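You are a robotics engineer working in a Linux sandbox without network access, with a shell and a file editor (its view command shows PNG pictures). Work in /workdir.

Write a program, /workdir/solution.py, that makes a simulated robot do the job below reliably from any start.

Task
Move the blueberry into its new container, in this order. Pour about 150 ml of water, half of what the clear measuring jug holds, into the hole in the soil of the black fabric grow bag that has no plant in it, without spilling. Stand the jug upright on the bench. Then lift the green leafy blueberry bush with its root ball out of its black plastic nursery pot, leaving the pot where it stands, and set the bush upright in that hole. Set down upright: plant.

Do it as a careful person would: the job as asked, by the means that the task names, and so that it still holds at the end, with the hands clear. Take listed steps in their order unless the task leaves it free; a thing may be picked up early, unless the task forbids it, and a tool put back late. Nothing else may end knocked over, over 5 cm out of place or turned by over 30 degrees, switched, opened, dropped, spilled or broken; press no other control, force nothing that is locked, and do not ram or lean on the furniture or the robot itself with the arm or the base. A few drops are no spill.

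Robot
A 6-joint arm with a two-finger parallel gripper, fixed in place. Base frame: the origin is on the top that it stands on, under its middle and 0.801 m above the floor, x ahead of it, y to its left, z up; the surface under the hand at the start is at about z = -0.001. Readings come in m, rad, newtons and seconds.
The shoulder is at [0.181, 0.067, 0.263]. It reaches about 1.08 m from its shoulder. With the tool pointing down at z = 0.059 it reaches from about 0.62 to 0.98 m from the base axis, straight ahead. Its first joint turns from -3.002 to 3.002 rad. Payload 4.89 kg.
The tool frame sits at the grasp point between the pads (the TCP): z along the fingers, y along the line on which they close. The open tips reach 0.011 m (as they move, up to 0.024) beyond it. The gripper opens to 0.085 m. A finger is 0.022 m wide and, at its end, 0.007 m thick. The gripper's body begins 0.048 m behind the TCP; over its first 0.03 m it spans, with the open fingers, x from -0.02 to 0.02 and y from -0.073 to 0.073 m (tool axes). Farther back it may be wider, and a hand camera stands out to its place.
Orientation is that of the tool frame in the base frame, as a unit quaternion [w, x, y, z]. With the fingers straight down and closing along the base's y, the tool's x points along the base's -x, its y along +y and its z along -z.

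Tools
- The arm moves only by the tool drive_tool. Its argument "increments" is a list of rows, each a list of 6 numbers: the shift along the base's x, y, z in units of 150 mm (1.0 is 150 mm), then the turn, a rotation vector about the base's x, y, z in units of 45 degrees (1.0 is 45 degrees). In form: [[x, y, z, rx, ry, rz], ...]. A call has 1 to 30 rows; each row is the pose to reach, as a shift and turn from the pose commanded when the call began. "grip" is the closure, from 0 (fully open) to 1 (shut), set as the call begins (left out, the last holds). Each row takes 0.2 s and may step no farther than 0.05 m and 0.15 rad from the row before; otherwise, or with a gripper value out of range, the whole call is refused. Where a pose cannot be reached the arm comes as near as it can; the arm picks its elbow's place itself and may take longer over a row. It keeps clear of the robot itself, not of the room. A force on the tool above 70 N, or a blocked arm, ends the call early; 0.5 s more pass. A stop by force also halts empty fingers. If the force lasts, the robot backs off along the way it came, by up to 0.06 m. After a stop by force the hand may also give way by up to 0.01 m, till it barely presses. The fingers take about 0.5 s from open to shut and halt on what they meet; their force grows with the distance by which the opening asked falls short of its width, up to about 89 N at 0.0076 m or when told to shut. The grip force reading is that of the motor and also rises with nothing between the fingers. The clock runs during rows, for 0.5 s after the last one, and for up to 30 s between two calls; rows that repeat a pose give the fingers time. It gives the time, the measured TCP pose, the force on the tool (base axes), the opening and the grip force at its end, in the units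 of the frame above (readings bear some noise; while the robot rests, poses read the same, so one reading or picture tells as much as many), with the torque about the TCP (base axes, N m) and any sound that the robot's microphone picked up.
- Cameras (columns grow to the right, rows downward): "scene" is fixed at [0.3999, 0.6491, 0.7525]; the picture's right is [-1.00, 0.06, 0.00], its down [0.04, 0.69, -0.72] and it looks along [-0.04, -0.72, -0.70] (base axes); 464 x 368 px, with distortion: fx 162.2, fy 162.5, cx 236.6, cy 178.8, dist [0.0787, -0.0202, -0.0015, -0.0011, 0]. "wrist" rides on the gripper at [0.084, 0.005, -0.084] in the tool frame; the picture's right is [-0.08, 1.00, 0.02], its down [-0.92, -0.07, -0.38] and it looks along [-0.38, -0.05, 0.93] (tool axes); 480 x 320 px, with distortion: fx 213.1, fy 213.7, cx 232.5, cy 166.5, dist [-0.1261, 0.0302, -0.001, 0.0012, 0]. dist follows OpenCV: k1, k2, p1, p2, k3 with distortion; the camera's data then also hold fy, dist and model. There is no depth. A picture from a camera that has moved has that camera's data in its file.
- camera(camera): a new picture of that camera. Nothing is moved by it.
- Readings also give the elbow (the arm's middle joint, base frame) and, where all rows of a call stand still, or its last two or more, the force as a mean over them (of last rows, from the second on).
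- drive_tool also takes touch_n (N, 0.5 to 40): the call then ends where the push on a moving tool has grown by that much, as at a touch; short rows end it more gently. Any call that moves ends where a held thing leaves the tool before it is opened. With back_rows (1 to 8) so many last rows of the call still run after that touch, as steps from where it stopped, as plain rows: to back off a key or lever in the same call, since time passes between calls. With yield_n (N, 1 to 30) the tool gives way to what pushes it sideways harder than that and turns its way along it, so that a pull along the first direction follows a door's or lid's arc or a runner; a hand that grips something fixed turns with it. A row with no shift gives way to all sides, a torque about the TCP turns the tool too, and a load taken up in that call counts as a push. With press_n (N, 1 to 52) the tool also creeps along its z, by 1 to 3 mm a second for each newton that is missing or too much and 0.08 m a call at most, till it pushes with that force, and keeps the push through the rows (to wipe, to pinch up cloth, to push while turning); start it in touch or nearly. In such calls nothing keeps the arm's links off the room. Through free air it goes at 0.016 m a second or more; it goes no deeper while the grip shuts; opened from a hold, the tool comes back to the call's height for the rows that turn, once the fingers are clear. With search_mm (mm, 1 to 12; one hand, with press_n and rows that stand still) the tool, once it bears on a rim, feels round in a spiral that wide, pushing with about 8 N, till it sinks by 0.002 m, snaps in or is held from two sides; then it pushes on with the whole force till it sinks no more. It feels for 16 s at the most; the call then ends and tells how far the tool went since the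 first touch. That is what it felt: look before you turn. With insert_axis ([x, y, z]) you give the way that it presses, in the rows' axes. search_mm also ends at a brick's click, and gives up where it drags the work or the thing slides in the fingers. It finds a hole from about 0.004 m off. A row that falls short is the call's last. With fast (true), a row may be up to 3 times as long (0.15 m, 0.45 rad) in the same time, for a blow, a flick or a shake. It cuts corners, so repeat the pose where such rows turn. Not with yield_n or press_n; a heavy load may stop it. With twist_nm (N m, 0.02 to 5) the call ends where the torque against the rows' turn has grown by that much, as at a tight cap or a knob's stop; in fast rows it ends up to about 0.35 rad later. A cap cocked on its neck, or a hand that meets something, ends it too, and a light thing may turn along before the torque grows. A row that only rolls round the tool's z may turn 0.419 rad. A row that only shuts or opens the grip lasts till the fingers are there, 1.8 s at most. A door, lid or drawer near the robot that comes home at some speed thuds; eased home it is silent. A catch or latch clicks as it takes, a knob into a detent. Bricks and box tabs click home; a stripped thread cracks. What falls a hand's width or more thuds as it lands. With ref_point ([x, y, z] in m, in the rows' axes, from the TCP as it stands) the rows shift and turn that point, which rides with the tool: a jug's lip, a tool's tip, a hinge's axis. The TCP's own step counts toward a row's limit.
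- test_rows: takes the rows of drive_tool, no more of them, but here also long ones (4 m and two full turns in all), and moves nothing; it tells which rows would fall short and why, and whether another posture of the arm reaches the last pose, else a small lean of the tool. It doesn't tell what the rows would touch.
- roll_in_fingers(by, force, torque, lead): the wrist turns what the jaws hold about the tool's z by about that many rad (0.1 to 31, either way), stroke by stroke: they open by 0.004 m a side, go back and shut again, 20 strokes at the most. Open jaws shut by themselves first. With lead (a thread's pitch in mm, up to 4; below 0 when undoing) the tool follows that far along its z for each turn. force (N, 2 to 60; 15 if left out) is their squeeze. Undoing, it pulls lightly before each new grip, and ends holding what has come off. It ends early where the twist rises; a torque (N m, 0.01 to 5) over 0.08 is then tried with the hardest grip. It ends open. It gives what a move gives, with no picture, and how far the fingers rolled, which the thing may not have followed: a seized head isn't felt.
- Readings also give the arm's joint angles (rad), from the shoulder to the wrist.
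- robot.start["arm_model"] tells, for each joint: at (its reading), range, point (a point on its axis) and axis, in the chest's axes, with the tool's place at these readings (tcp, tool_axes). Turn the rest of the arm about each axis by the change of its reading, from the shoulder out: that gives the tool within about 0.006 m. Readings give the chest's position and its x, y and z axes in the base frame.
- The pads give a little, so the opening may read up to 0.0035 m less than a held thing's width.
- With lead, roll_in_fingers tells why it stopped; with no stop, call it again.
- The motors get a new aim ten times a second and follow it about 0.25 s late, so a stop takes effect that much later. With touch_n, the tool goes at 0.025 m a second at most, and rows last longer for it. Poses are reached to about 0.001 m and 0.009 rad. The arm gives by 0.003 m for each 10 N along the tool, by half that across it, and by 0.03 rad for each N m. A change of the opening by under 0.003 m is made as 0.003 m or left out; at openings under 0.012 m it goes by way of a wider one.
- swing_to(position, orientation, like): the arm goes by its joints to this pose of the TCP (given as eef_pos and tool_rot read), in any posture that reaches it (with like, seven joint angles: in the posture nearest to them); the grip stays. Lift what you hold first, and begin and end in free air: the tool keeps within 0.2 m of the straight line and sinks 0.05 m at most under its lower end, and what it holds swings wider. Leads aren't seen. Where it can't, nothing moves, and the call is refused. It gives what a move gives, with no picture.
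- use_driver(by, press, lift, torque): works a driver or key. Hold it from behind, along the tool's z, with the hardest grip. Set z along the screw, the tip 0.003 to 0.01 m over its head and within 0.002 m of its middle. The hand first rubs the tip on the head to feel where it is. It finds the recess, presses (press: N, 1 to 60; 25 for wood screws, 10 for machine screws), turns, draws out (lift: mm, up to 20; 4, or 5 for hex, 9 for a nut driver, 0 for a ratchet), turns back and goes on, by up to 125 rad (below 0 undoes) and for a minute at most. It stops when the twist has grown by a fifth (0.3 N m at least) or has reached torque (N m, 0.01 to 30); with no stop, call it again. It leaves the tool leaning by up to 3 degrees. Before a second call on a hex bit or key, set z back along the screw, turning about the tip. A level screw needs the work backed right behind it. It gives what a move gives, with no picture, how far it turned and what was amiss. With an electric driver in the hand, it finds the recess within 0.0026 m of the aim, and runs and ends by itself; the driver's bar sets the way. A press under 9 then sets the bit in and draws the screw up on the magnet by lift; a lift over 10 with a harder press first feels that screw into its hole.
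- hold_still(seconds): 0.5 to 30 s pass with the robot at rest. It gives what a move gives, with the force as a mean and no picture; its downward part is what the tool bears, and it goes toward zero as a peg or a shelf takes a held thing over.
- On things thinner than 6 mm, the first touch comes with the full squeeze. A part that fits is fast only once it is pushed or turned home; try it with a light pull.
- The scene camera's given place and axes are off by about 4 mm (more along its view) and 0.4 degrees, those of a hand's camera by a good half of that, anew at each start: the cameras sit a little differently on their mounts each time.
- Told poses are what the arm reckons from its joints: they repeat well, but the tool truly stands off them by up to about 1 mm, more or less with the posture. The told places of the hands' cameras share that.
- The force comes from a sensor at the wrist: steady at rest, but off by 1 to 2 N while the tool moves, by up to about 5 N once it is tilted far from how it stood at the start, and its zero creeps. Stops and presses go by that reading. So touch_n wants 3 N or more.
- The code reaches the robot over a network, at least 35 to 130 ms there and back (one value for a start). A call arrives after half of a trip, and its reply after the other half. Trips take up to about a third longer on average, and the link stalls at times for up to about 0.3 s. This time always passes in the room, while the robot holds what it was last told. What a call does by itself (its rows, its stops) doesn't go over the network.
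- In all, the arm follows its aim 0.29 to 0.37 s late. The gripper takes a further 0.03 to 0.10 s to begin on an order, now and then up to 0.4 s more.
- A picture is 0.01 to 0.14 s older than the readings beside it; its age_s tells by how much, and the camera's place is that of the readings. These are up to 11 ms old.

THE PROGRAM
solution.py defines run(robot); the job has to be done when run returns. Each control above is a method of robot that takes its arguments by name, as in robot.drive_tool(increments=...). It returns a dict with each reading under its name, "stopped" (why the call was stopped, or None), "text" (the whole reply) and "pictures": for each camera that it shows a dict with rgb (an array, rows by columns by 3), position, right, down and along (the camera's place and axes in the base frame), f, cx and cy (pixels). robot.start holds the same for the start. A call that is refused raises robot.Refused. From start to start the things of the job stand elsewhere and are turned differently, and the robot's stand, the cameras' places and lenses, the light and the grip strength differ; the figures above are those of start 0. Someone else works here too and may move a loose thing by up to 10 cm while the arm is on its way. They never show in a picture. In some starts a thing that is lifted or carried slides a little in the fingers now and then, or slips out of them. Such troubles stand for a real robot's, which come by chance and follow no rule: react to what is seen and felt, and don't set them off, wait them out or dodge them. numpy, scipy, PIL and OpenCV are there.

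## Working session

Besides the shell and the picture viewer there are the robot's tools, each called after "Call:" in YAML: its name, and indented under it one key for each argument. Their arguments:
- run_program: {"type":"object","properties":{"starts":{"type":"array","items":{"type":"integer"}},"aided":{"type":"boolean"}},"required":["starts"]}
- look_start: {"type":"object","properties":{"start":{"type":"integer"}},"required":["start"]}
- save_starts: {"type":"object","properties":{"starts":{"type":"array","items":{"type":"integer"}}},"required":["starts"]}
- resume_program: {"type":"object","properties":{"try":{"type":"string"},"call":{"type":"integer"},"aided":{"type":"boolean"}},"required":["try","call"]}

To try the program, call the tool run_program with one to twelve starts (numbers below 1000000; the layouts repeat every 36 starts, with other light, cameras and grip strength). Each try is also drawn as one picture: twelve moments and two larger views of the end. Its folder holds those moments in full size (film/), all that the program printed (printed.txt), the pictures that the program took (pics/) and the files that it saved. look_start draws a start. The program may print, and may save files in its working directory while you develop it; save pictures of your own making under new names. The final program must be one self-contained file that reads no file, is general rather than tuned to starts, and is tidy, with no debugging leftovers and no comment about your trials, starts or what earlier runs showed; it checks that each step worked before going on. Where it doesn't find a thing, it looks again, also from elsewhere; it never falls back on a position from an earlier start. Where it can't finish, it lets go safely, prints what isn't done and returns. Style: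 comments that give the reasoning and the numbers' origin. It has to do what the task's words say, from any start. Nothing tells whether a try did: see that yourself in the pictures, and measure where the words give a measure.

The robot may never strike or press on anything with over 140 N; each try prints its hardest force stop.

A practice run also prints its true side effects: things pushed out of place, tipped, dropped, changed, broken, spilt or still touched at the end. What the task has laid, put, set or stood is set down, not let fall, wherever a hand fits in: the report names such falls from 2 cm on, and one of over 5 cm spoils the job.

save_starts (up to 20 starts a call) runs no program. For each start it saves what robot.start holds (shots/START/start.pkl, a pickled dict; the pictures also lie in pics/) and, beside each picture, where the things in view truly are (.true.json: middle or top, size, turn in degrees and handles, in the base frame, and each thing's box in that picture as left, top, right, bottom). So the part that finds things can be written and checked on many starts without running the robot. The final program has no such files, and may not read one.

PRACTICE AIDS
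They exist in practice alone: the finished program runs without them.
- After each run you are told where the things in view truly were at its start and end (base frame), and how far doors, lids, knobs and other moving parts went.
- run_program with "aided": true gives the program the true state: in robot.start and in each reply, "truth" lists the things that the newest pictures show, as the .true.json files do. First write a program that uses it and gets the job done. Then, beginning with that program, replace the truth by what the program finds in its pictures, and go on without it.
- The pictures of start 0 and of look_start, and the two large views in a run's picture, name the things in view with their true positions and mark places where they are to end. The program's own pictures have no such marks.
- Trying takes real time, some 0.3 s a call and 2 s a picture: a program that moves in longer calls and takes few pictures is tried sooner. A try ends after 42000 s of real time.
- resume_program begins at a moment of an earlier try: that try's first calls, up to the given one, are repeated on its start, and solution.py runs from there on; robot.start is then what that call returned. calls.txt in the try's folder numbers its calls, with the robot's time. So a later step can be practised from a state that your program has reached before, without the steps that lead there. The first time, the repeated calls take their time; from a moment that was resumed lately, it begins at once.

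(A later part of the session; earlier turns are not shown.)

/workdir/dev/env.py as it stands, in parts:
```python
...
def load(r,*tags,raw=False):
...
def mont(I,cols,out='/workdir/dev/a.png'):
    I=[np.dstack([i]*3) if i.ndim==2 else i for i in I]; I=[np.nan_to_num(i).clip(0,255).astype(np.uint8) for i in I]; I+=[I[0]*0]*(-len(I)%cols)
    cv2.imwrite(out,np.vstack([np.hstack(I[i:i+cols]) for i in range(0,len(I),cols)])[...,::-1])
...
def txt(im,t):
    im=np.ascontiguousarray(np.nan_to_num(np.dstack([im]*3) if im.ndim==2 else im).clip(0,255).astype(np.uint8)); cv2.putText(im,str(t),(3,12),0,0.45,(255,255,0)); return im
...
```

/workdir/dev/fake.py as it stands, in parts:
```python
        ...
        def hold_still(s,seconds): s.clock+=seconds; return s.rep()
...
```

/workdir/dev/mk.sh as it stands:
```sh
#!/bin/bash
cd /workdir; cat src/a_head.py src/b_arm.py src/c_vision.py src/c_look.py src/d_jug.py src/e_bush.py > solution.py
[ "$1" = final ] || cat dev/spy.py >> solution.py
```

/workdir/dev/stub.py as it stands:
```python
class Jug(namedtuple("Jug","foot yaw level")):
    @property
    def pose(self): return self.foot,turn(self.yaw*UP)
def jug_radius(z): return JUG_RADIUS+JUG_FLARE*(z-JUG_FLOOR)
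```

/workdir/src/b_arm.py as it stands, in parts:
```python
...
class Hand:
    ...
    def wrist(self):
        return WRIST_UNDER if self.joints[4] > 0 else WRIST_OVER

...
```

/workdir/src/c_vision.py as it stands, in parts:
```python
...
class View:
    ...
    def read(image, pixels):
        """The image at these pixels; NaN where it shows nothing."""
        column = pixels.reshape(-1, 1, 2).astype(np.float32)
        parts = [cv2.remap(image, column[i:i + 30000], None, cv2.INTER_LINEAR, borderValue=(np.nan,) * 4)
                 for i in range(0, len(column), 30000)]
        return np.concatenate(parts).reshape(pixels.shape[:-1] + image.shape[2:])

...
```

Call:
resume_program:
  try: "039_start654321"
  call: 177
  aided: true

```text
start 654321: the program ran to its end; ended at 337 s after 18 calls; force stops 0; side effects: blueberry does not stay where it was left; picture: runs/047_start654321/film.png
truly, at the start (base frame, m): measuring jug middle [0.874, -0.072, 0.072], turned -93.0 degrees; open grow bag middle [0.365, -0.321, 0.076], turned 175.0 degrees; blueberry plant middle [0.68, -0.521, 0.26], turned 175.0 degrees; planting hole top [0.365, -0.32, 0.04], turned 175.0 degrees; bottle cap middle [0.152, -0.73, 0.32], turned 177.0 degrees; grow bag rim middle [0.364, -0.321, 0.193]; full water bottle middle [0.152, -0.73, 0.162], turned 177.0 degrees; pouch top middle [0.006, -0.436, 0.126]
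truly, at the end (base frame, m): measuring jug middle [0.873, -0.071, 0.072], turned -96.0 degrees; open grow bag middle [0.36, -0.319, 0.076], turned 178.0 degrees; potting bench top [0.127, -0.387, -0.001], turned 175.0 degrees; blueberry plant middle [0.339, -0.324, 0.301], turned 121.0 degrees; grow bag rim middle [0.359, -0.318, 0.192]
[0.341, -0.315, 0.316] 1 [0.357, 0.321, 0.512] [0.361, -0.315, 0.192] 0.245 [-0.001, 0.154]
[0.332, -0.317, 0.297] 0 [0.357, 0.321, 0.512] [0.361, -0.316, 0.192] 0.244 [-0.001, 0.154]
[0.331, -0.316, 0.301] 0 [0.357, 0.321, 0.512] [0.36, -0.316, 0.192] 0.245 [-0.001, 0.154]
[0.338, -0.317, 0.307] 2 [0.357, 0.321, 0.512] [0.36, -0.316, 0.192] 0.244 [-0.001, 0.154]
[0.346, -0.326, 0.301] 1 [0.357, 0.321, 0.512] [0.36, -0.316, 0.193] 0.245 [-0.001, 0.154]
[0.342, -0.324, 0.306] 0 [0.357, 0.321, 0.512] [0.36, -0.316, 0.193] 0.246 [-0.001, 0.154]
[0.333, -0.318, 0.301] 3 [0.357, 0.321, 0.512] [0.36, -0.316, 0.192] 0.244 [-0.001, 0.154]
[0.342, -0.323, 0.299] 0 [0.357, 0.321, 0.512] [0.36, -0.316, 0.192] 0.245 [-0.001, 0.154]
[0.347, -0.329, 0.3] 3 [0.357, 0.321, 0.512] [0.36, -0.316, 0.193] 0.246 [-0.001, 0.154]
[0.341, -0.323, 0.302] 0 [0.357, 0.321, 0.512] [0.36, -0.316, 0.193] 0.245 [-0.001, 0.154]
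[0.339, -0.321, 0.307] 0 [0.357, 0.321, 0.512] [0.36, -0.316, 0.193] 0.246 [-0.001, 0.154]
[0.331, -0.318, 0.298] 3 [0.357, 0.321, 0.512] [0.359, -0.316, 0.192] 0.244 [-0.001, 0.154]
-0.8]
mean force: [4.36, -3.82, -0.8]
moment: [-0.17, -0.11, 0.12]
finger_gap: 0.02
gripper_force: 0.1
joint angles: [0.297, -0.71, 0.0, 2.48, 0.377, -2.485, -0.14]
elbow: [-0.2069, -0.0741, 0.585]
chest position: [-0.0001, -0.0, 0.263]
chest axes: [[1.0, 0.0, 0.0], [0.0, 1.0, 0.0], [0.0, 0.0, 1.0]]
```

```bash
cd /workdir && dev/mk.sh final; python3 - <<'E'
import cv2,glob,numpy as np
F=sorted(glob.glob(sorted(glob.glob('runs/*654321'))[-1]+'/pics/*wrist.png'))
I=[cv2.resize(cv2.imread(f)[:,280:],None,fx=1.5,fy=1.5) for f in [F[0]]+F[3::2]]
cv2.imwrite('dev/hop.png',(255*(np.hstack(I)/255.)**0.7).astype(np.uint8))
E
```

```text
(no output)
```

View /workdir/dev/hop.png

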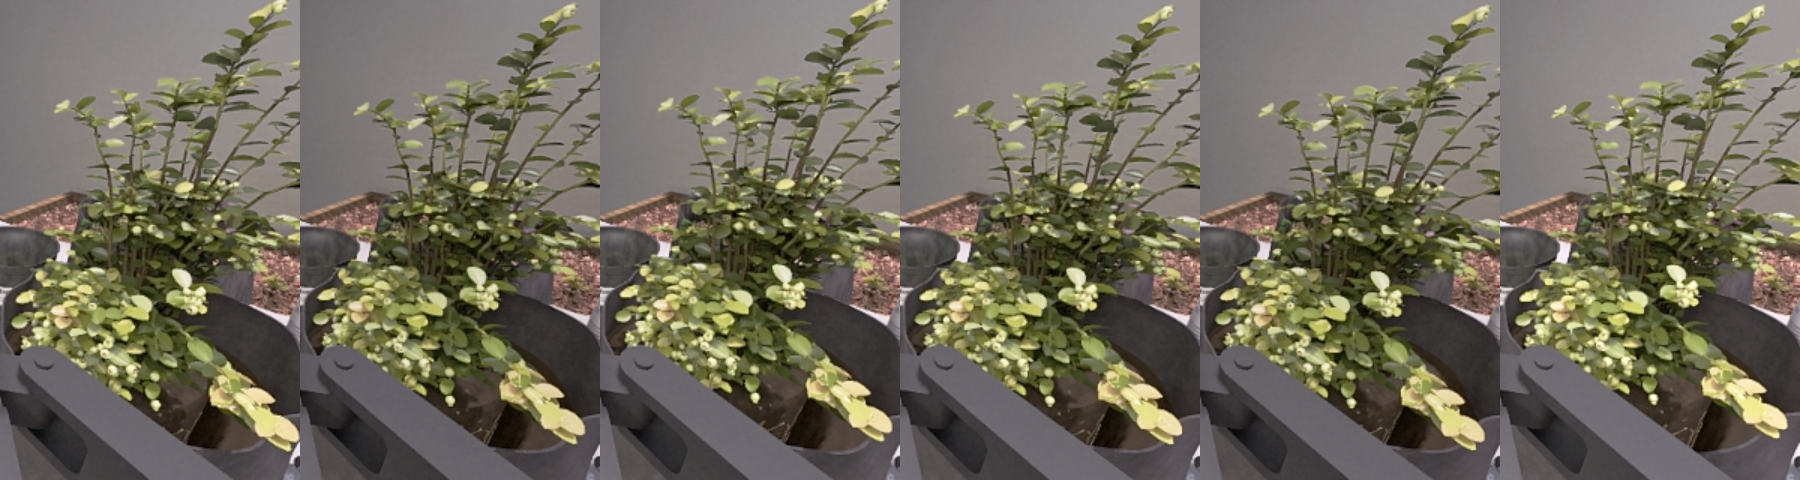

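```bash
cd /workdir && python3 - <<'E'
import cv2,glob,numpy as np
F=sorted(glob.glob('runs/047_start654321/pics/*wrist.png')); print(len(F))
I=[cv2.imread(f) for f in F]; G=[cv2.cvtColor(i,cv2.COLOR_BGR2GRAY) for i in I]
big=lambda g:cv2.resize(g[:,260:],None,fx=3,fy=3,interpolation=cv2.INTER_CUBIC)
dis=cv2.DISOpticalFlow_create(2)
fl=np.array([dis.calc(big(G[0]),big(g),None) for g in G[1:]])/3
for n,(x,y) in dict(tip=(455,20),cane=(400,100),mid=(380,150),low=(340,215),twig=(448,265),rim=(455,200)).items():
    print(n,np.round(fl[:,y*3,(x-260)*3].T).astype(int).tolist())
sd=np.linalg.norm(fl.std(0),axis=2)
a=(255*(big(I[0])/255.)**0.6).astype(np.uint8); b=(255*(big(I[-1])/255.)**0.6).astype(np.uint8)
cv2.imwrite('dev/hop2.png',cv2.resize(np.hstack([a,b,cv2.applyColorMap(np.clip(sd*50,0,255).astype(np.uint8),2)]),None,fx=0.8,fy=0.8))
E
```

```text
12
tip [[8, 9, -6, -3, 1, 7, -8, 6, 1, 3, -12], [-4, -1, 3, -1, 0, -5, 4, 4, 5, -5, 4]]
cane [[9, 6, 1, 2, 3, 6, -2, 6, 3, 6, -6], [-1, 1, 2, -1, -2, -3, 2, 3, 3, -4, 0]]
mid [[5, 3, -3, 0, 1, 3, -3, 2, 0, 2, -3], [-2, 1, -1, -4, -3, -4, 0, 2, 2, -5, -2]]
low [[2, -1, -3, -1, 1, 2, -4, -1, -1, 0, -2], [-2, -1, -3, -7, -4, -5, -3, 0, -1, -7, -4]]
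twig [[3, -3, -7, -4, -3, 0, -9, -6, -7, -2, -6], [1, 5, -4, -7, -5, -3, -3, 2, 1, -5, -7]]
rim [[0, 0, 0, 0, 0, 0, 0, 0, 0, 0, 0], [0, 0, 0, 0, 0, 0, 0, 0, 0, 0, 0]]
```

View /workdir/dev/hop2.png

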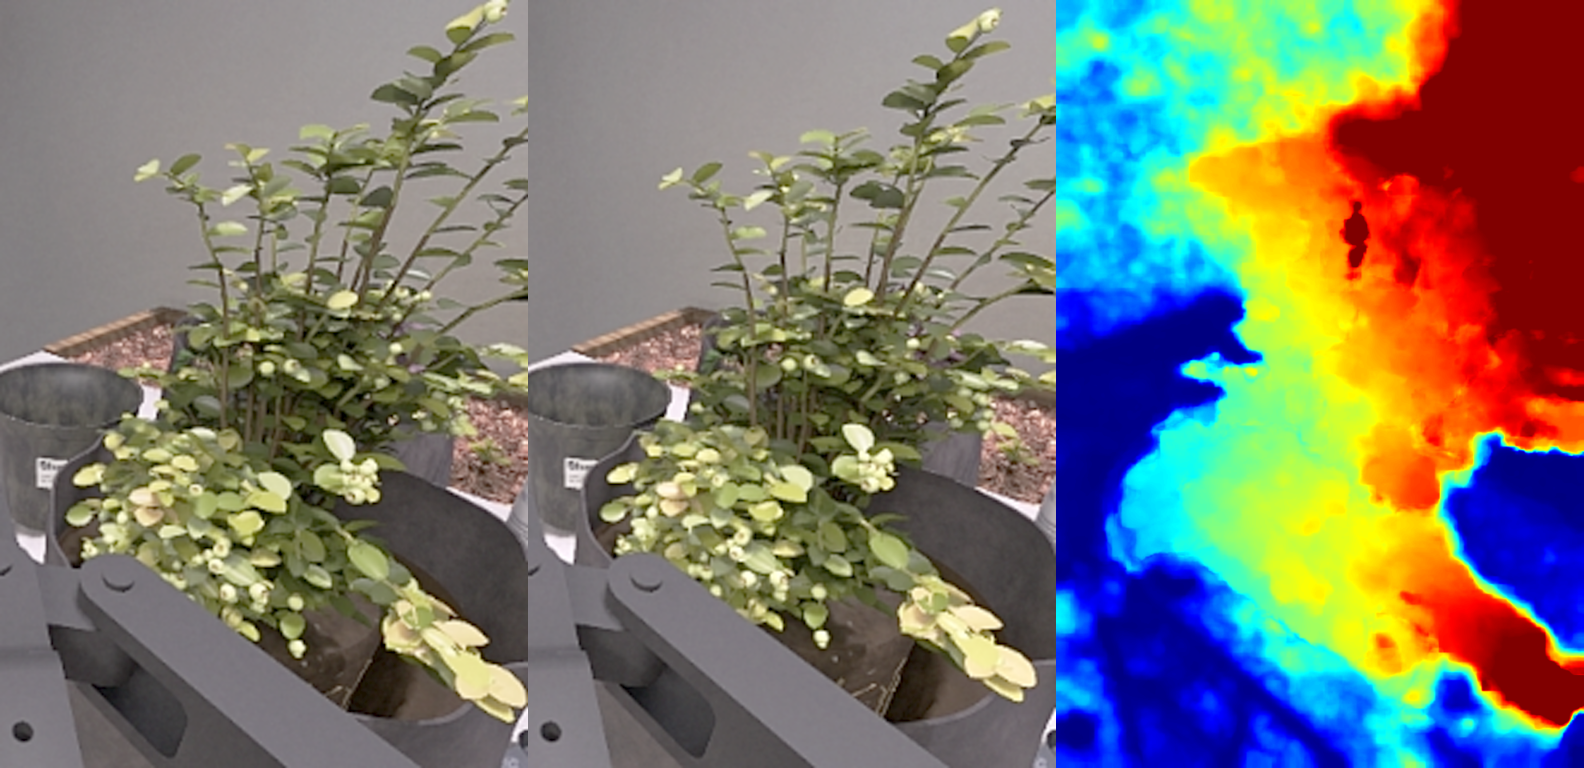

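```bash
cd /workdir && cmp solution.py dev/solution_v3.py && echo same_as_v3; python3 - <<'E'
import glob,re
for r in sorted(glob.glob('runs/039_*'))+['runs/033_start288010']:
    L=[l.split() for l in open(r+'/calls.txt')]
    code=''.join(l[3][0] for l in L); t=[float(l[1]) for l in L]
    for m in re.finditer('hdcdcdc',code):
        e=m.end(); n=min(x for x in (code.find('h',e),code.find('s',e),code.find('c',e)) if x>0)
        print(r[-6:],' '.join('%.1f'%(t[i]-t[i-1]) for i in range(e,n)),code[n])
E
```

```text
same_as_v3
111111 1.6 1.1 4.1 4.8 1.3 h
123457 1.6 3.8 4.8 2.1 h
222223 1.6 1.5 4.0 4.7 1.3 h
333338 1.6 1.4 1.5 1.4 1.5 1.4 1.5 1.3 1.6 1.4 1.5 3.9 5.4 4.7 3.7 1.8 3.6 1.1 1.0 1.7 1.5 0.7 1.2 8.7 1.6 c
333338 1.7 1.3 1.6 1.3 1.5 1.4 1.6 1.3 1.3 1.4 1.5 3.9 4.9 2.2 h
444449 1.7 1.2 4.3 4.7 1.5 h
555557 1.7 1.1 5.0 5.0 1.3 h
654321 1.6 4.9 4.8 1.4 h
666662 1.6 3.9 4.9 1.3 h
720023 1.7 1.1 3.9 4.9 2.7 h
777781 1.6 1.1 4.8 4.7 1.5 h
888893 1.6 1.2 4.0 4.8 1.3 h
999983 1.5 4.3 6.0 1.5 h
288010 5.9 1.3 1.5 4.0 1.5 1.8 3.9 1.1 0.9 8.7 1.6 3.9 s
288010 6.0 1.3 1.7 4.9 4.7 1.3 h
```

Call:
run_program:
  starts: [135792,246810,357924,468035,579146,680257,791368,802479,913580,24691,314159,271828]

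```text
start 135792: the program ran to its end; ended at 308 s after 176 calls; force stops 0; side effects: none; picture: runs/048_start135792/film.png
truly, at the start (base frame, m): measuring jug middle [0.791, 0.129, 0.072], turned 176.0 degrees; open grow bag middle [0.355, -0.256, 0.076], turned -178.0 degrees; blueberry plant middle [0.692, -0.417, 0.26], turned -178.0 degrees
truly, at the end (base frame, m): measuring jug middle [0.79, 0.13, 0.072], turned 175.0 degrees; open grow bag middle [0.35, -0.253, 0.076], turned -176.0 degrees; blueberry plant middle [0.323, -0.257, 0.3], turned 130.0 degrees; grow bag rim middle [0.349, -0.253, 0.192]
Poured 150 ml of 295 ml and stood the jug on the bench.
Set the bush upright in the hole.

start 246810: the program ran to its end; ended at 320 s after 177 calls; force stops 0; side effects: bark crumb tipped; picture: runs/048_start246810/film.png
truly, at the start (base frame, m): measuring jug middle [0.879, -0.095, 0.07], turned -35.0 degrees; open grow bag middle [0.407, -0.336, 0.075], turned 177.0 degrees; potting bench top [0.171, -0.409, -0.002], turned 177.0 degrees; blueberry plant middle [0.727, -0.528, 0.258], turned 177.0 degrees; planting hole top [0.407, -0.336, 0.038], turned 177.0 degrees; sack top middle [-0.096, -0.639, 0.33]; bottle cap middle [0.189, -0.811, 0.319], turned 145.0 degrees; pouch top middle [0.051, -0.462, 0.125]; grow bag rim middle [0.406, -0.336, 0.191]
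truly, at the end (base frame, m): measuring jug middle [0.878, -0.089, 0.07], turned -24.0 degrees; open grow bag middle [0.401, -0.337, 0.075], turned 178.0 degrees; potting bench top [0.171, -0.409, -0.002], turned 177.0 degrees; blueberry plant middle [0.375, -0.337, 0.298], turned 129.0 degrees
Poured 135 ml of 290 ml and stood the jug on the bench.
Set the bush upright in the hole.

start 357924: the program ran to its end; ended at 321 s after 186 calls; force stops 0; side effects: none; picture: runs/048_start357924/film.png
truly, at the start (base frame, m): measuring jug middle [0.815, 0.173, 0.071], turned 73.0 degrees; open grow bag middle [0.459, -0.213, 0.075], turned -174.0 degrees; potting bench top [0.238, -0.323, -0.002], turned -174.0 degrees; blueberry plant middle [0.806, -0.351, 0.259], turned -174.0 degrees; planting hole top [0.458, -0.213, 0.039], turned -174.0 degrees
truly, at the end (base frame, m): measuring jug middle [0.813, 0.172, 0.071], turned 76.0 degrees; open grow bag middle [0.458, -0.211, 0.075], turned -173.0 degrees; blueberry plant middle [0.43, -0.219, 0.299], turned 142.0 degrees; grow bag rim middle [0.457, -0.21, 0.191]
Poured 150 ml of 291 ml and stood the jug on the bench.
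Set the bush upright in the hole.

start 468035: the program ran to its end; ended at 305 s after 174 calls; force stops 0; side effects: none; picture: runs/048_start468035/film.png
truly, at the start (base frame, m): measuring jug middle [0.725, 0.013, 0.067], turned 23.0 degrees; open grow bag middle [0.372, -0.312, 0.072], turned -179.0 degrees; potting bench top [0.142, -0.401, -0.005], turned -179.0 degrees; blueberry plant middle [0.706, -0.479, 0.255], turned -179.0 degrees; planting hole top [0.372, -0.311, 0.035], turned -179.0 degrees
truly, at the end (base frame, m): measuring jug middle [0.724, 0.013, 0.067], turned 24.0 degrees; open grow bag middle [0.371, -0.31, 0.072], turned -178.0 degrees; blueberry plant middle [0.341, -0.308, 0.295], turned 125.0 degrees; grow bag rim middle [0.37, -0.31, 0.187]
Poured 158 ml of 294 ml and stood the jug on the bench.
Set the bush upright in the hole.

start 579146: the program ran to its end; ended at 291 s after 172 calls; force stops 0; side effects: none; picture: runs/048_start579146/film.png
truly, at the start (base frame, m): measuring jug middle [0.714, -0.199, 0.067], turned 158.0 degrees; open grow bag middle [0.348, -0.294, 0.071], turned 175.0 degrees; potting bench top [0.11, -0.36, -0.006], turned 175.0 degrees; blueberry plant middle [0.663, -0.495, 0.254], turned 175.0 degrees; planting hole top [0.348, -0.294, 0.034], turned 175.0 degrees; grow bag rim middle [0.347, -0.294, 0.187]; bottle cap middle [0.137, -0.768, 0.315], turned 141.0 degrees
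truly, at the end (base frame, m): measuring jug middle [0.714, -0.2, 0.067], turned 157.0 degrees; open grow bag middle [0.347, -0.293, 0.071], turned 176.0 degrees; blueberry plant middle [0.319, -0.295, 0.294], turned 125.0 degrees; grow bag rim middle [0.347, -0.293, 0.187]
Poured 146 ml of 295 ml and stood the jug on the bench.
Set the bush upright in the hole.

start 680257: the program ran to its end; ended at 475 s after 262 calls; force stops 0; side effects: none; picture: runs/048_start680257/film.png
truly, at the start (base frame, m): measuring jug middle [0.927, -0.079, 0.067], turned -179.0 degrees; open grow bag middle [0.384, -0.326, 0.072], turned 180.0 degrees; potting bench top [0.152, -0.409, -0.005], turned 180.0 degrees; blueberry plant middle [0.712, -0.503, 0.255], turned 180.0 degrees; planting hole top [0.383, -0.325, 0.035], turned 180.0 degrees; grow bag rim middle [0.384, -0.325, 0.188]
truly, at the end (base frame, m): measuring jug middle [0.945, -0.077, 0.067], turned 159.0 degrees; open grow bag middle [0.383, -0.33, 0.072], turned -179.0 degrees; blueberry plant middle [0.36, -0.335, 0.295], turned 123.0 degrees; grow bag rim middle [0.383, -0.329, 0.188]
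Poured 161 ml of 290 ml and stood the jug on the bench.
Set the bush upright in the hole.

start 791368: the program ran to its end; ended at 294 s after 170 calls; force stops 0; side effects: none; picture: runs/048_start791368/film.png
truly, at the start (base frame, m): measuring jug middle [0.807, 0.031, 0.069], turned -177.0 degrees; open grow bag middle [0.36, -0.243, 0.074], turned -176.0 degrees; potting bench top [0.134, -0.344, -0.003], turned -176.0 degrees; blueberry plant middle [0.701, -0.395, 0.257], turned -176.0 degrees; planting hole top [0.359, -0.243, 0.037], turned -176.0 degrees; grow bag rim middle [0.359, -0.243, 0.19]
truly, at the end (base frame, m): measuring jug middle [0.805, 0.03, 0.069], turned -179.0 degrees; open grow bag middle [0.359, -0.243, 0.074], turned -176.0 degrees; potting bench top [0.134, -0.344, -0.003], turned -176.0 degrees; blueberry plant middle [0.33, -0.247, 0.297], turned 131.0 degrees; grow bag rim middle [0.358, -0.243, 0.19]
Poured 153 ml of 291 ml and stood the jug on the bench.
Set the bush upright in the hole.

start 802479: the program ran to its end; ended at 373 s after 213 calls; force stops 0; side effects: none; picture: runs/048_start802479/film.png
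truly, at the start (base frame, m): measuring jug middle [0.968, -0.043, 0.068], turned -45.0 degrees; open grow bag middle [0.378, -0.239, 0.072], turned -178.0 degrees; potting bench top [0.149, -0.329, -0.005], turned -178.0 degrees; blueberry plant middle [0.712, -0.404, 0.255], turned -178.0 degrees; planting hole top [0.378, -0.238, 0.036], turned -178.0 degrees
truly, at the end (base frame, m): measuring jug middle [0.957, -0.046, 0.068], turned -88.0 degrees; open grow bag middle [0.377, -0.238, 0.072], turned -178.0 degrees; potting bench top [0.149, -0.329, -0.005], turned -178.0 degrees; blueberry plant middle [0.35, -0.245, 0.295], turned 136.0 degrees; grow bag rim middle [0.376, -0.237, 0.188]
Poured 154 ml of 292 ml and stood the jug on the bench.
Set the bush upright in the hole.

start 913580: the program ran to its end; ended at 352 s after 204 calls; force stops 0; side effects: none; picture: runs/048_start913580/film.png
truly, at the start (base frame, m): measuring jug middle [0.988, -0.206, 0.064], turned -87.0 degrees; open grow bag middle [0.401, -0.254, 0.068], turned -178.0 degrees; potting bench top [0.173, -0.349, -0.009], turned -178.0 degrees; blueberry plant middle [0.737, -0.416, 0.251], turned -178.0 degrees; planting hole top [0.4, -0.254, 0.032], turned -178.0 degrees; grow bag rim middle [0.401, -0.254, 0.184]
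truly, at the end (base frame, m): measuring jug middle [0.847, -0.088, 0.064], turned -92.0 degrees; open grow bag middle [0.4, -0.254, 0.068], turned -178.0 degrees; blueberry plant middle [0.375, -0.256, 0.292], turned 132.0 degrees; grow bag rim middle [0.4, -0.253, 0.184]
Poured 155 ml of 290 ml and stood the jug on the bench.
Set the bush upright in the hole.

start 24691: the program ran to its end; ended at 393 s after 224 calls; force stops 0; side effects: none; picture: runs/048_start24691/film.png
truly, at the start (base frame, m): measuring jug middle [0.614, 0.045, 0.072], turned -124.0 degrees; open grow bag middle [0.363, -0.267, 0.076], turned 179.0 degrees; potting bench top [0.129, -0.347, -0.001], turned 179.0 degrees; blueberry plant middle [0.689, -0.45, 0.259], turned 179.0 degrees; planting hole top [0.362, -0.267, 0.04], turned 179.0 degrees; bottle cap middle [0.191, -0.721, 0.32], turned -178.0 degrees; sack top middle [-0.131, -0.585, 0.331]; full water bottle middle [0.191, -0.721, 0.162], turned -178.0 degrees; grow bag rim middle [0.362, -0.267, 0.192]; pouch top middle [0.011, -0.403, 0.126]
truly, at the end (base frame, m): measuring jug middle [0.621, 0.051, 0.072], turned -121.0 degrees; open grow bag middle [0.362, -0.266, 0.076], turned 179.0 degrees; blueberry plant middle [0.334, -0.27, 0.299], turned 131.0 degrees; grow bag rim middle [0.361, -0.266, 0.192]
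Poured 162 ml of 301 ml and stood the jug on the bench.
Set the bush upright in the hole.

start 314159: the program ran to its end; ended at 310 s after 183 calls; force stops 0; side effects: none; picture: runs/048_start314159/film.png
truly, at the start (base frame, m): measuring jug middle [0.935, 0.075, 0.064], turned 112.0 degrees; open grow bag middle [0.42, -0.268, 0.069], turned 179.0 degrees; potting bench top [0.187, -0.348, -0.008], turned 179.0 degrees; blueberry plant middle [0.746, -0.45, 0.252], turned 179.0 degrees; planting hole top [0.42, -0.268, 0.032], turned 179.0 degrees; grow bag rim middle [0.419, -0.268, 0.185]
truly, at the end (base frame, m): measuring jug middle [0.935, 0.075, 0.064], turned 111.0 degrees; open grow bag middle [0.421, -0.271, 0.069], turned 177.0 degrees; blueberry plant middle [0.394, -0.278, 0.292], turned 135.0 degrees; grow bag rim middle [0.421, -0.271, 0.185]
Poured 153 ml of 301 ml and stood the jug on the bench.
Set the bush upright in the hole.

start 271828: the program ran to its end; ended at 305 s after 181 calls; force stops 0; side effects: none; picture: runs/048_start271828/film.png
truly, at the start (base frame, m): measuring jug middle [0.66, 0.095, 0.063], turned -178.0 degrees; open grow bag middle [0.426, -0.193, 0.068], turned -175.0 degrees; potting bench top [0.203, -0.297, -0.009], turned -175.0 degrees; blueberry plant middle [0.769, -0.341, 0.251], turned -175.0 degrees; planting hole top [0.426, -0.193, 0.031], turned -175.0 degrees; grow bag rim middle [0.425, -0.193, 0.184]
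truly, at the end (base frame, m): measuring jug middle [0.66, 0.097, 0.063], turned 177.0 degrees; open grow bag middle [0.428, -0.194, 0.068], turned -176.0 degrees; potting bench top [0.203, -0.297, -0.009], turned -175.0 degrees; blueberry plant middle [0.409, -0.203, 0.291], turned 137.0 degrees; grow bag rim middle [0.427, -0.194, 0.184]
Poured 157 ml of 291 ml and stood the jug on the bench.
Set the bush upright in the hole.
```

```bash
cd /workdir && for s in 680257 24691 357924; do echo $s; ls runs/048_start$s/pics/*.png | xargs -n1 basename | tr -d '\n' | sed 's/[0-9]*_wrist.png/w/g; s/[0-9]*_scene.png/S/g'; echo; done; cat > dev/t46.py <<'E'
exec(open('/workdir/dev/env.py').read())
seen={}
for f in glob.glob('/workdir/shots/*/pics/*.true.json'):
    for t in json.load(open(f))['things']:
        if 'crumb' in t['name']: seen.setdefault(int(f.split('/')[3])%36,set()).add(tuple(t['centre']+t['size']))
print(seen)
for r in sorted(glob.glob('/workdir/runs/0*/calls.pkl')):
    C=pickle.load(open(r,'rb'))
    if not C or 'truth' not in C[0]: continue
    s={tuple(c['truth']['bark crumb']['centre']) for c in C if 'bark crumb' in c['truth']}
    if s: print(r[14:25],len(s),sorted(s)[:3])
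print(set(C[-1]['truth']))
I=[]
F=sorted(glob.glob('/workdir/runs/048_start246810/pics/*.png')); code=''.join('w' if 'wrist' in f else 'S' for f in F); print(code)
k=[m.start() for m in re.finditer('(?=wSwwwS)',code)]
for f in [F[3],F[k[0]+2],F[k[0]+3],F[k[0]+4],F[k[-1]+2],F[k[-1]+3],F[k[-1]+4],F[-1]]: I.append(txt(cv2.resize(cv2.imread(f)[...,::-1],(480,320)),f[-13:]))
mont(I,4,'/workdir/dev/crumb.png')
E
python3 dev/t46.py
```

```text
680257
SwwwwwSwwwSwwwwwSwwwwwSwwwwwSwwwwwSwwwSwwwwwwwwwSSSSwS
24691
SwwwwwSwwwSwwwwwSwwwwwSwwwwwSwwwSwwwwwwwwwSSSSwS
357924
SwwwwwwwwwwSwwwSwwwwwSwwwwwSwwwSwwwwwwwwwSSSSwS
{}
{'blueberry plant', 'open grow bag', 'planted grow bag', 'sown clay pot', 'hand brush', 'grow bag rim', 'dry leaf', 'pouch top', 'potting bench', 'black nursery pot', 'planting hole', 'measuring jug', 'mycorrhizae pouch'}
SwwwwwSwwwSwwwwwSwwwwwSwwwSwwwwwwwwwSSSSwS
```

View /workdir/dev/crumb.png

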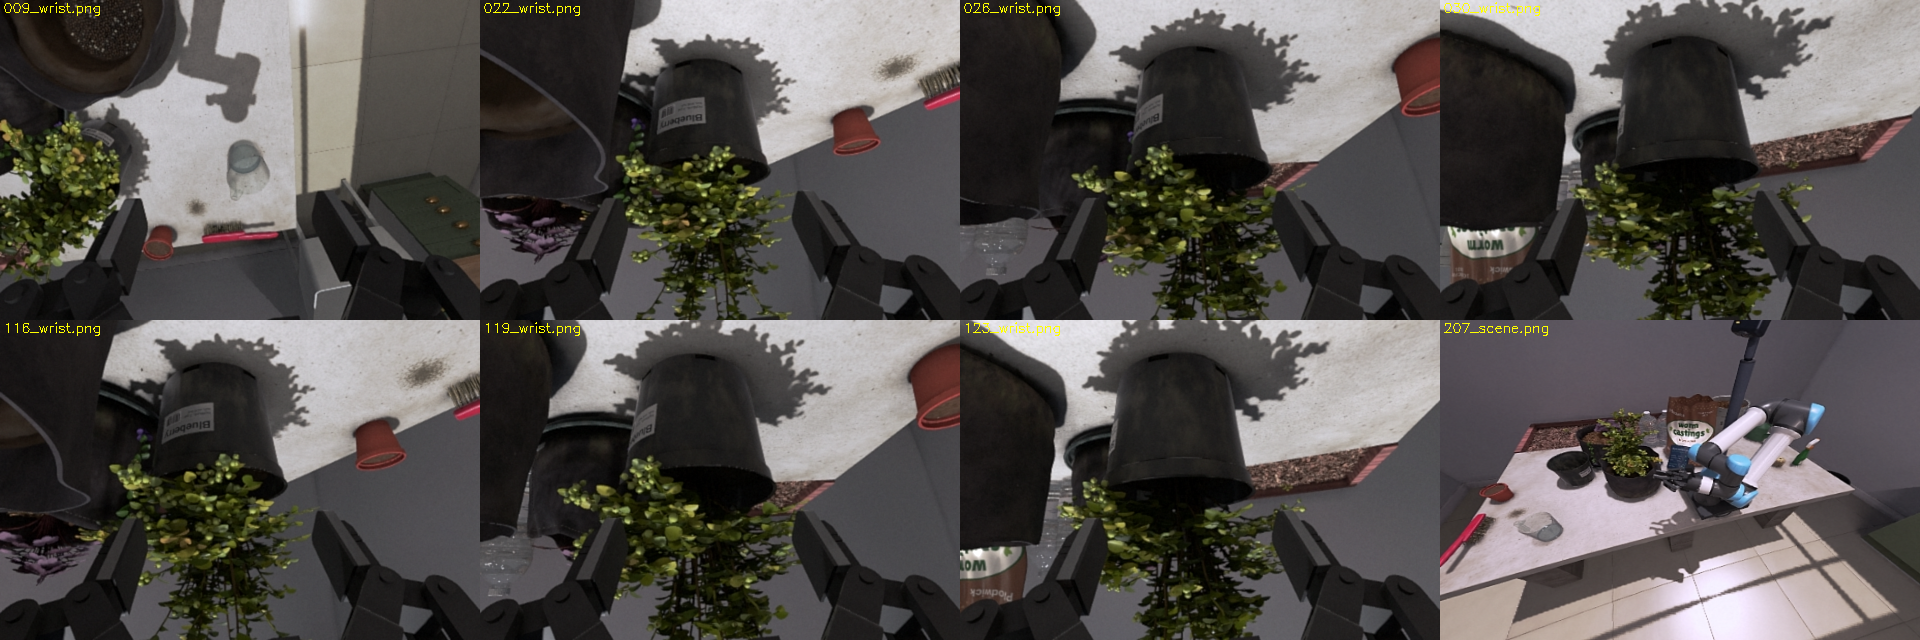

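```bash
cd /workdir && sed -n 132,160p runs/048_start246810/calls.txt | tr '\n' ';'; cat > solution.py <<'E'
def run(robot):
    if robot.start['clock']<5:
        for _ in range(11): robot.hold_still(seconds=30)
E
```

```text
132 227.8 s drive_tool;133 228.8 s hold_still;134 228.9 s camera;135 230.8 s drive_tool;136 232.4 s drive_tool;137 233.9 s hold_still;138 236.3 s drive_tool;139 236.3 s camera;140 239.6 s drive_tool;141 239.6 s camera;142 242.9 s drive_tool;143 242.9 s camera;144 244.6 s drive_tool;145 245.7 s drive_tool;146 250.2 s drive_tool;147 255.9 s drive_tool;148 258.2 s drive_tool;149 260.8 s hold_still;150 266.5 s drive_tool;151 269.4 s drive_tool;152 271.9 s hold_still;153 272.0 s camera;154 274.6 s drive_tool;155 277.2 s hold_still;156 284.4 s drive_tool;157 286.0 s hold_still;158 287.1 s drive_tool;159 288.7 s hold_still;160 290.2 s drive_tool;
```

Call:
resume_program:
  try: "048_start246810"
  call: 1

```text
start 246810: the program ran to its end; ended at 337 s after 11 calls; force stops 0; side effects: none; picture: runs/049_start246810/film.png
truly, at the start (base frame, m): measuring jug middle [0.879, -0.095, 0.07], turned -35.0 degrees; open grow bag middle [0.407, -0.336, 0.075], turned 177.0 degrees; potting bench top [0.171, -0.409, -0.002], turned 177.0 degrees; blueberry plant middle [0.727, -0.528, 0.258], turned 177.0 degrees; planting hole top [0.407, -0.336, 0.038], turned 177.0 degrees; sack top middle [-0.096, -0.639, 0.33]; bottle cap middle [0.189, -0.811, 0.319], turned 145.0 degrees; pouch top middle [0.051, -0.462, 0.125]; grow bag rim middle [0.406, -0.336, 0.191]
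truly, at the end (base frame, m): measuring jug middle [0.879, -0.095, 0.07], turned -35.0 degrees; open grow bag middle [0.407, -0.336, 0.075], turned 177.0 degrees; potting bench top [0.171, -0.409, -0.002], turned 177.0 degrees; blueberry plant middle [0.727, -0.528, 0.258], turned 177.0 degrees; planting hole top [0.407, -0.336, 0.038], turned 177.0 degrees; sack top middle [-0.096, -0.639, 0.33]; bottle cap middle [0.051, -0.795, 0.319], turned 145.0 degrees; bottle cap middle [0.189, -0.811, 0.319], turned 145.0 degrees
```

Call:
resume_program:
  try: "048_start246810"
  call: 135

```text
start 246810: the program ran to its end; ended at 231 s after 0 calls; force stops 0; side effects: none; picture: runs/050_start246810/film.png
truly, at the start (base frame, m): measuring jug middle [0.879, -0.095, 0.07], turned -35.0 degrees; open grow bag middle [0.407, -0.336, 0.075], turned 177.0 degrees; potting bench top [0.171, -0.409, -0.002], turned 177.0 degrees; blueberry plant middle [0.727, -0.528, 0.258], turned 177.0 degrees; planting hole top [0.407, -0.336, 0.038], turned 177.0 degrees; sack top middle [-0.096, -0.639, 0.33]; bottle cap middle [0.189, -0.811, 0.319], turned 145.0 degrees; pouch top middle [0.051, -0.462, 0.125]; grow bag rim middle [0.406, -0.336, 0.191]
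truly, at the end (base frame, m): measuring jug middle [0.878, -0.089, 0.07], turned -24.0 degrees; open grow bag middle [0.406, -0.337, 0.075], turned 177.0 degrees; potting bench top [0.171, -0.409, -0.002], turned 177.0 degrees; blueberry plant middle [0.727, -0.528, 0.258], turned 177.0 degrees; grow bag rim middle [0.405, -0.336, 0.191]; black nursery pot middle [0.74, -0.512, 0.091], turned -131.0 degrees; planted grow bag middle [0.517, -0.74, 0.162], turned 177.0 degrees
```

```bash
cd /workdir && cat solution.py
```

```text
def run(robot):
    if robot.start['clock']<5:
        for _ in range(11): robot.hold_still(seconds=30)
```

Call:
resume_program:
  try: "048_start246810"
  call: 149

```text
start 246810: the program ran to its end; ended at 257 s after 0 calls; force stops 0; side effects: blueberry~s5~leaf is still touched; blueberry is still touched; blueberry~s8~leaf is still touched; picture: runs/051_start246810/film.png
truly, at the start (base frame, m): measuring jug middle [0.879, -0.095, 0.07], turned -35.0 degrees; open grow bag middle [0.407, -0.336, 0.075], turned 177.0 degrees; potting bench top [0.171, -0.409, -0.002], turned 177.0 degrees; blueberry plant middle [0.727, -0.528, 0.258], turned 177.0 degrees; planting hole top [0.407, -0.336, 0.038], turned 177.0 degrees; sack top middle [-0.096, -0.639, 0.33]; bottle cap middle [0.189, -0.811, 0.319], turned 145.0 degrees; pouch top middle [0.051, -0.462, 0.125]; grow bag rim middle [0.406, -0.336, 0.191]
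truly, at the end (base frame, m): measuring jug middle [0.878, -0.089, 0.07], turned -24.0 degrees; open grow bag middle [0.406, -0.337, 0.075], turned 177.0 degrees; blueberry plant middle [0.745, -0.536, 0.386], turned 162.0 degrees
```

Call:
resume_program:
  try: "048_start246810"
  call: 159

```text
start 246810: the program ran to its end; ended at 281 s after 0 calls; force stops 0; side effects: blueberry is still touched; blueberry~s5~leaf is still touched; blueberry~s8~leaf is still touched; picture: runs/052_start246810/film.png
truly, at the start (base frame, m): measuring jug middle [0.879, -0.095, 0.07], turned -35.0 degrees; open grow bag middle [0.407, -0.336, 0.075], turned 177.0 degrees; potting bench top [0.171, -0.409, -0.002], turned 177.0 degrees; blueberry plant middle [0.727, -0.528, 0.258], turned 177.0 degrees; planting hole top [0.407, -0.336, 0.038], turned 177.0 degrees; sack top middle [-0.096, -0.639, 0.33]; bottle cap middle [0.189, -0.811, 0.319], turned 145.0 degrees; pouch top middle [0.051, -0.462, 0.125]; grow bag rim middle [0.406, -0.336, 0.191]
truly, at the end (base frame, m): measuring jug middle [0.878, -0.089, 0.07], turned -24.0 degrees; open grow bag middle [0.405, -0.337, 0.075], turned 177.0 degrees; potting bench top [0.171, -0.409, -0.002], turned 177.0 degrees; blueberry plant middle [0.39, -0.363, 0.3], turned 134.0 degrees; grow bag rim middle [0.404, -0.337, 0.191]
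```

```bash
cd /workdir && cp solution.py dev/idle.py && dev/mk.sh final && cmp solution.py dev/solution_v3.py && echo restored
```

```text
restored
```

```bash
cd /workdir && cp dev/idle.py solution.py; tail -8 runs/051_start246810/calls.txt | tr '\n' ';'; echo; tail -8 runs/052_start246810/calls.txt | tr '\n' ';'; echo; tail -18 runs/048_start246810/calls.txt | tr '\n' ';'
```

```text
142 242.9 s drive_tool;143 242.9 s camera;144 244.6 s drive_tool;145 245.7 s drive_tool;146 249.7 s drive_tool;147 253.2 s drive_tool;148 254.5 s drive_tool;149 257.1 s hold_still;
152 267.1 s hold_still;153 267.2 s camera;154 269.8 s drive_tool;155 272.4 s hold_still;156 277.1 s drive_tool;157 278.7 s hold_still;158 279.8 s drive_tool;159 281.4 s hold_still;
160 290.2 s drive_tool;161 291.3 s hold_still;162 292.8 s drive_tool;163 293.9 s hold_still;164 295.4 s drive_tool;165 296.5 s hold_still;166 298.0 s drive_tool;167 299.1 s hold_still;168 300.0 s drive_tool;169 301.1 s hold_still;170 302.0 s drive_tool;171 305.6 s drive_tool;172 306.5 s drive_tool;173 315.3 s drive_tool;174 316.3 s hold_still;175 316.4 s camera;176 319.6 s drive_tool;177 319.6 s camera;
```

Call:
resume_program:
  try: "048_start246810"
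  call: 177

```text
start 246810: the program ran to its end; ended at 304 s after 0 calls; force stops 0; side effects: blueberry does not stay where it was left; picture: runs/053_start246810/film.png
truly, at the start (base frame, m): measuring jug middle [0.879, -0.095, 0.07], turned -35.0 degrees; open grow bag middle [0.407, -0.336, 0.075], turned 177.0 degrees; potting bench top [0.171, -0.409, -0.002], turned 177.0 degrees; blueberry plant middle [0.727, -0.528, 0.258], turned 177.0 degrees; planting hole top [0.407, -0.336, 0.038], turned 177.0 degrees; sack top middle [-0.096, -0.639, 0.33]; bottle cap middle [0.189, -0.811, 0.319], turned 145.0 degrees; pouch top middle [0.051, -0.462, 0.125]; grow bag rim middle [0.406, -0.336, 0.191]
truly, at the end (base frame, m): measuring jug middle [0.878, -0.089, 0.07], turned -24.0 degrees; open grow bag middle [0.4, -0.337, 0.075], turned 176.0 degrees; potting bench top [0.171, -0.409, -0.002], turned 177.0 degrees; blueberry plant middle [0.376, -0.342, 0.301], turned 136.0 degrees; grow bag rim middle [0.399, -0.336, 0.191]
```

```bash
cd /workdir && dev/mk.sh final && cmp solution.py dev/solution_v3.py && echo restored; python3 - <<'E'
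import cv2,glob,numpy as np
F=[sorted(glob.glob(f'runs/{r}_start246810/film/*.png'))[k] for r,k in (('048',0),('048',-2),('051',-1),('048',-1))]
I=[]
for f in F:
    i=cv2.resize(cv2.imread(f)[20:280,110:400],None,fx=1.6,fy=1.6); cv2.putText(i,f[5:8]+f[-12:],(4,14),0,0.5,(0,255,255)); I.append(i)
cv2.imwrite('dev/crumb2.png',np.hstack(I))
E
```

```text
restored
```

View /workdir/dev/crumb2.png

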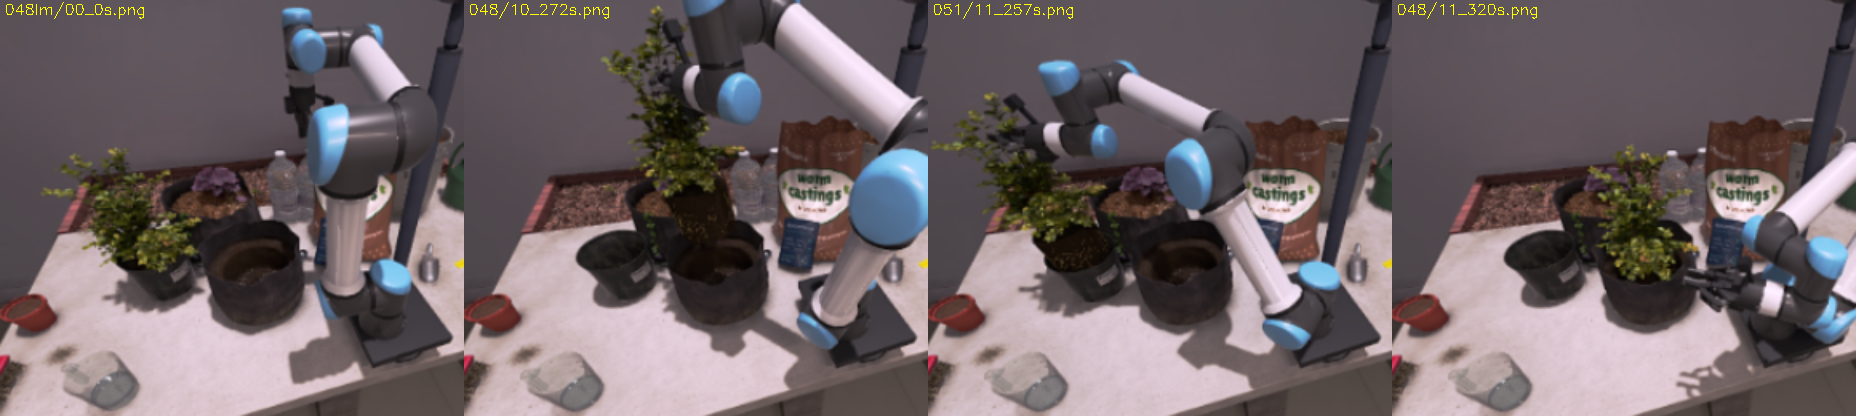

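```bash
cd /workdir && cmp solution.py runs/048_start271828/solution.py && echo "identical to the version last run" && python3 -c "import solution" && grep -nE "open\(|pickle|truth|print\(|import " solution.py; awk 'length>112' solution.py | wc -l; python3 - <<'E'
import cv2,glob,numpy as np
I=[]
for s in (135792,246810,357924,468035,579146,680257,791368,802479,913580,24691,314159,271828):
    i=cv2.imread(sorted(glob.glob(f'runs/048_start{s}/film/*.png'))[-1])[30:330,68:448].copy(); cv2.putText(i,str(s),(4,14),0,0.5,(0,255,255)); I.append(i)
cv2.imwrite('dev/ends048.png',np.vstack([np.hstack(I[k:k+4]) for k in (0,4,8)]))
E
```

```text
identical to the version last run
11:from collections import namedtuple
12:from contextlib import suppress
13:from itertools import product, takewhile
15:import cv2
16:import numpy as np
17:from scipy import ndimage
18:from scipy.optimize import brentq
19:from scipy.spatial.transform import Rotation
1311:            print(step(hand))
1314:        print(f"Not done: {' and '.join(todo)} ({trouble}).")
0
```

View /workdir/dev/ends048.png

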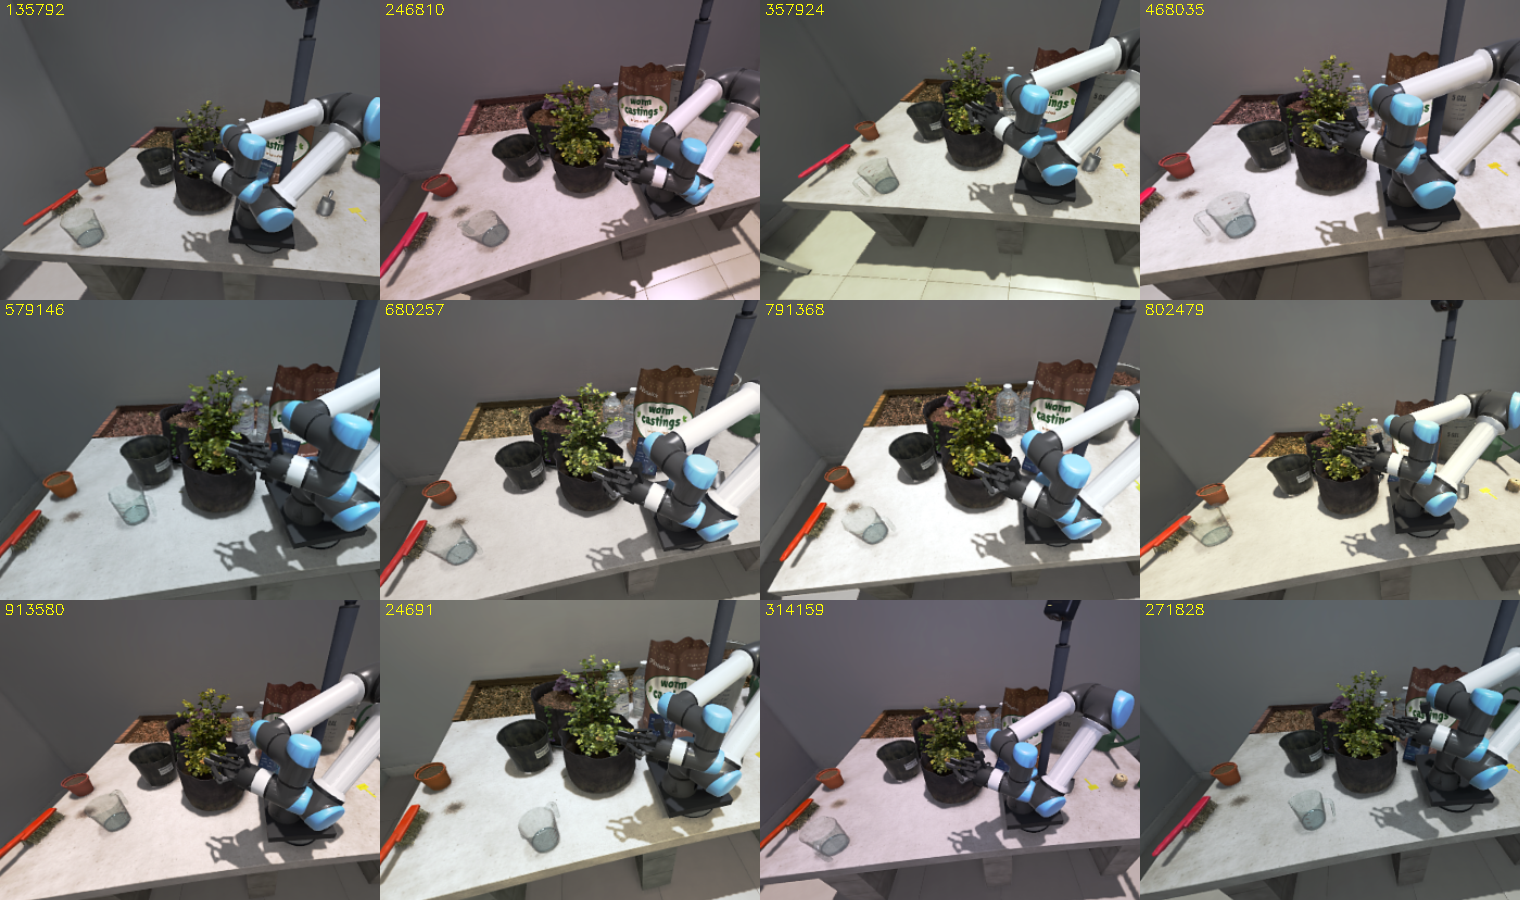

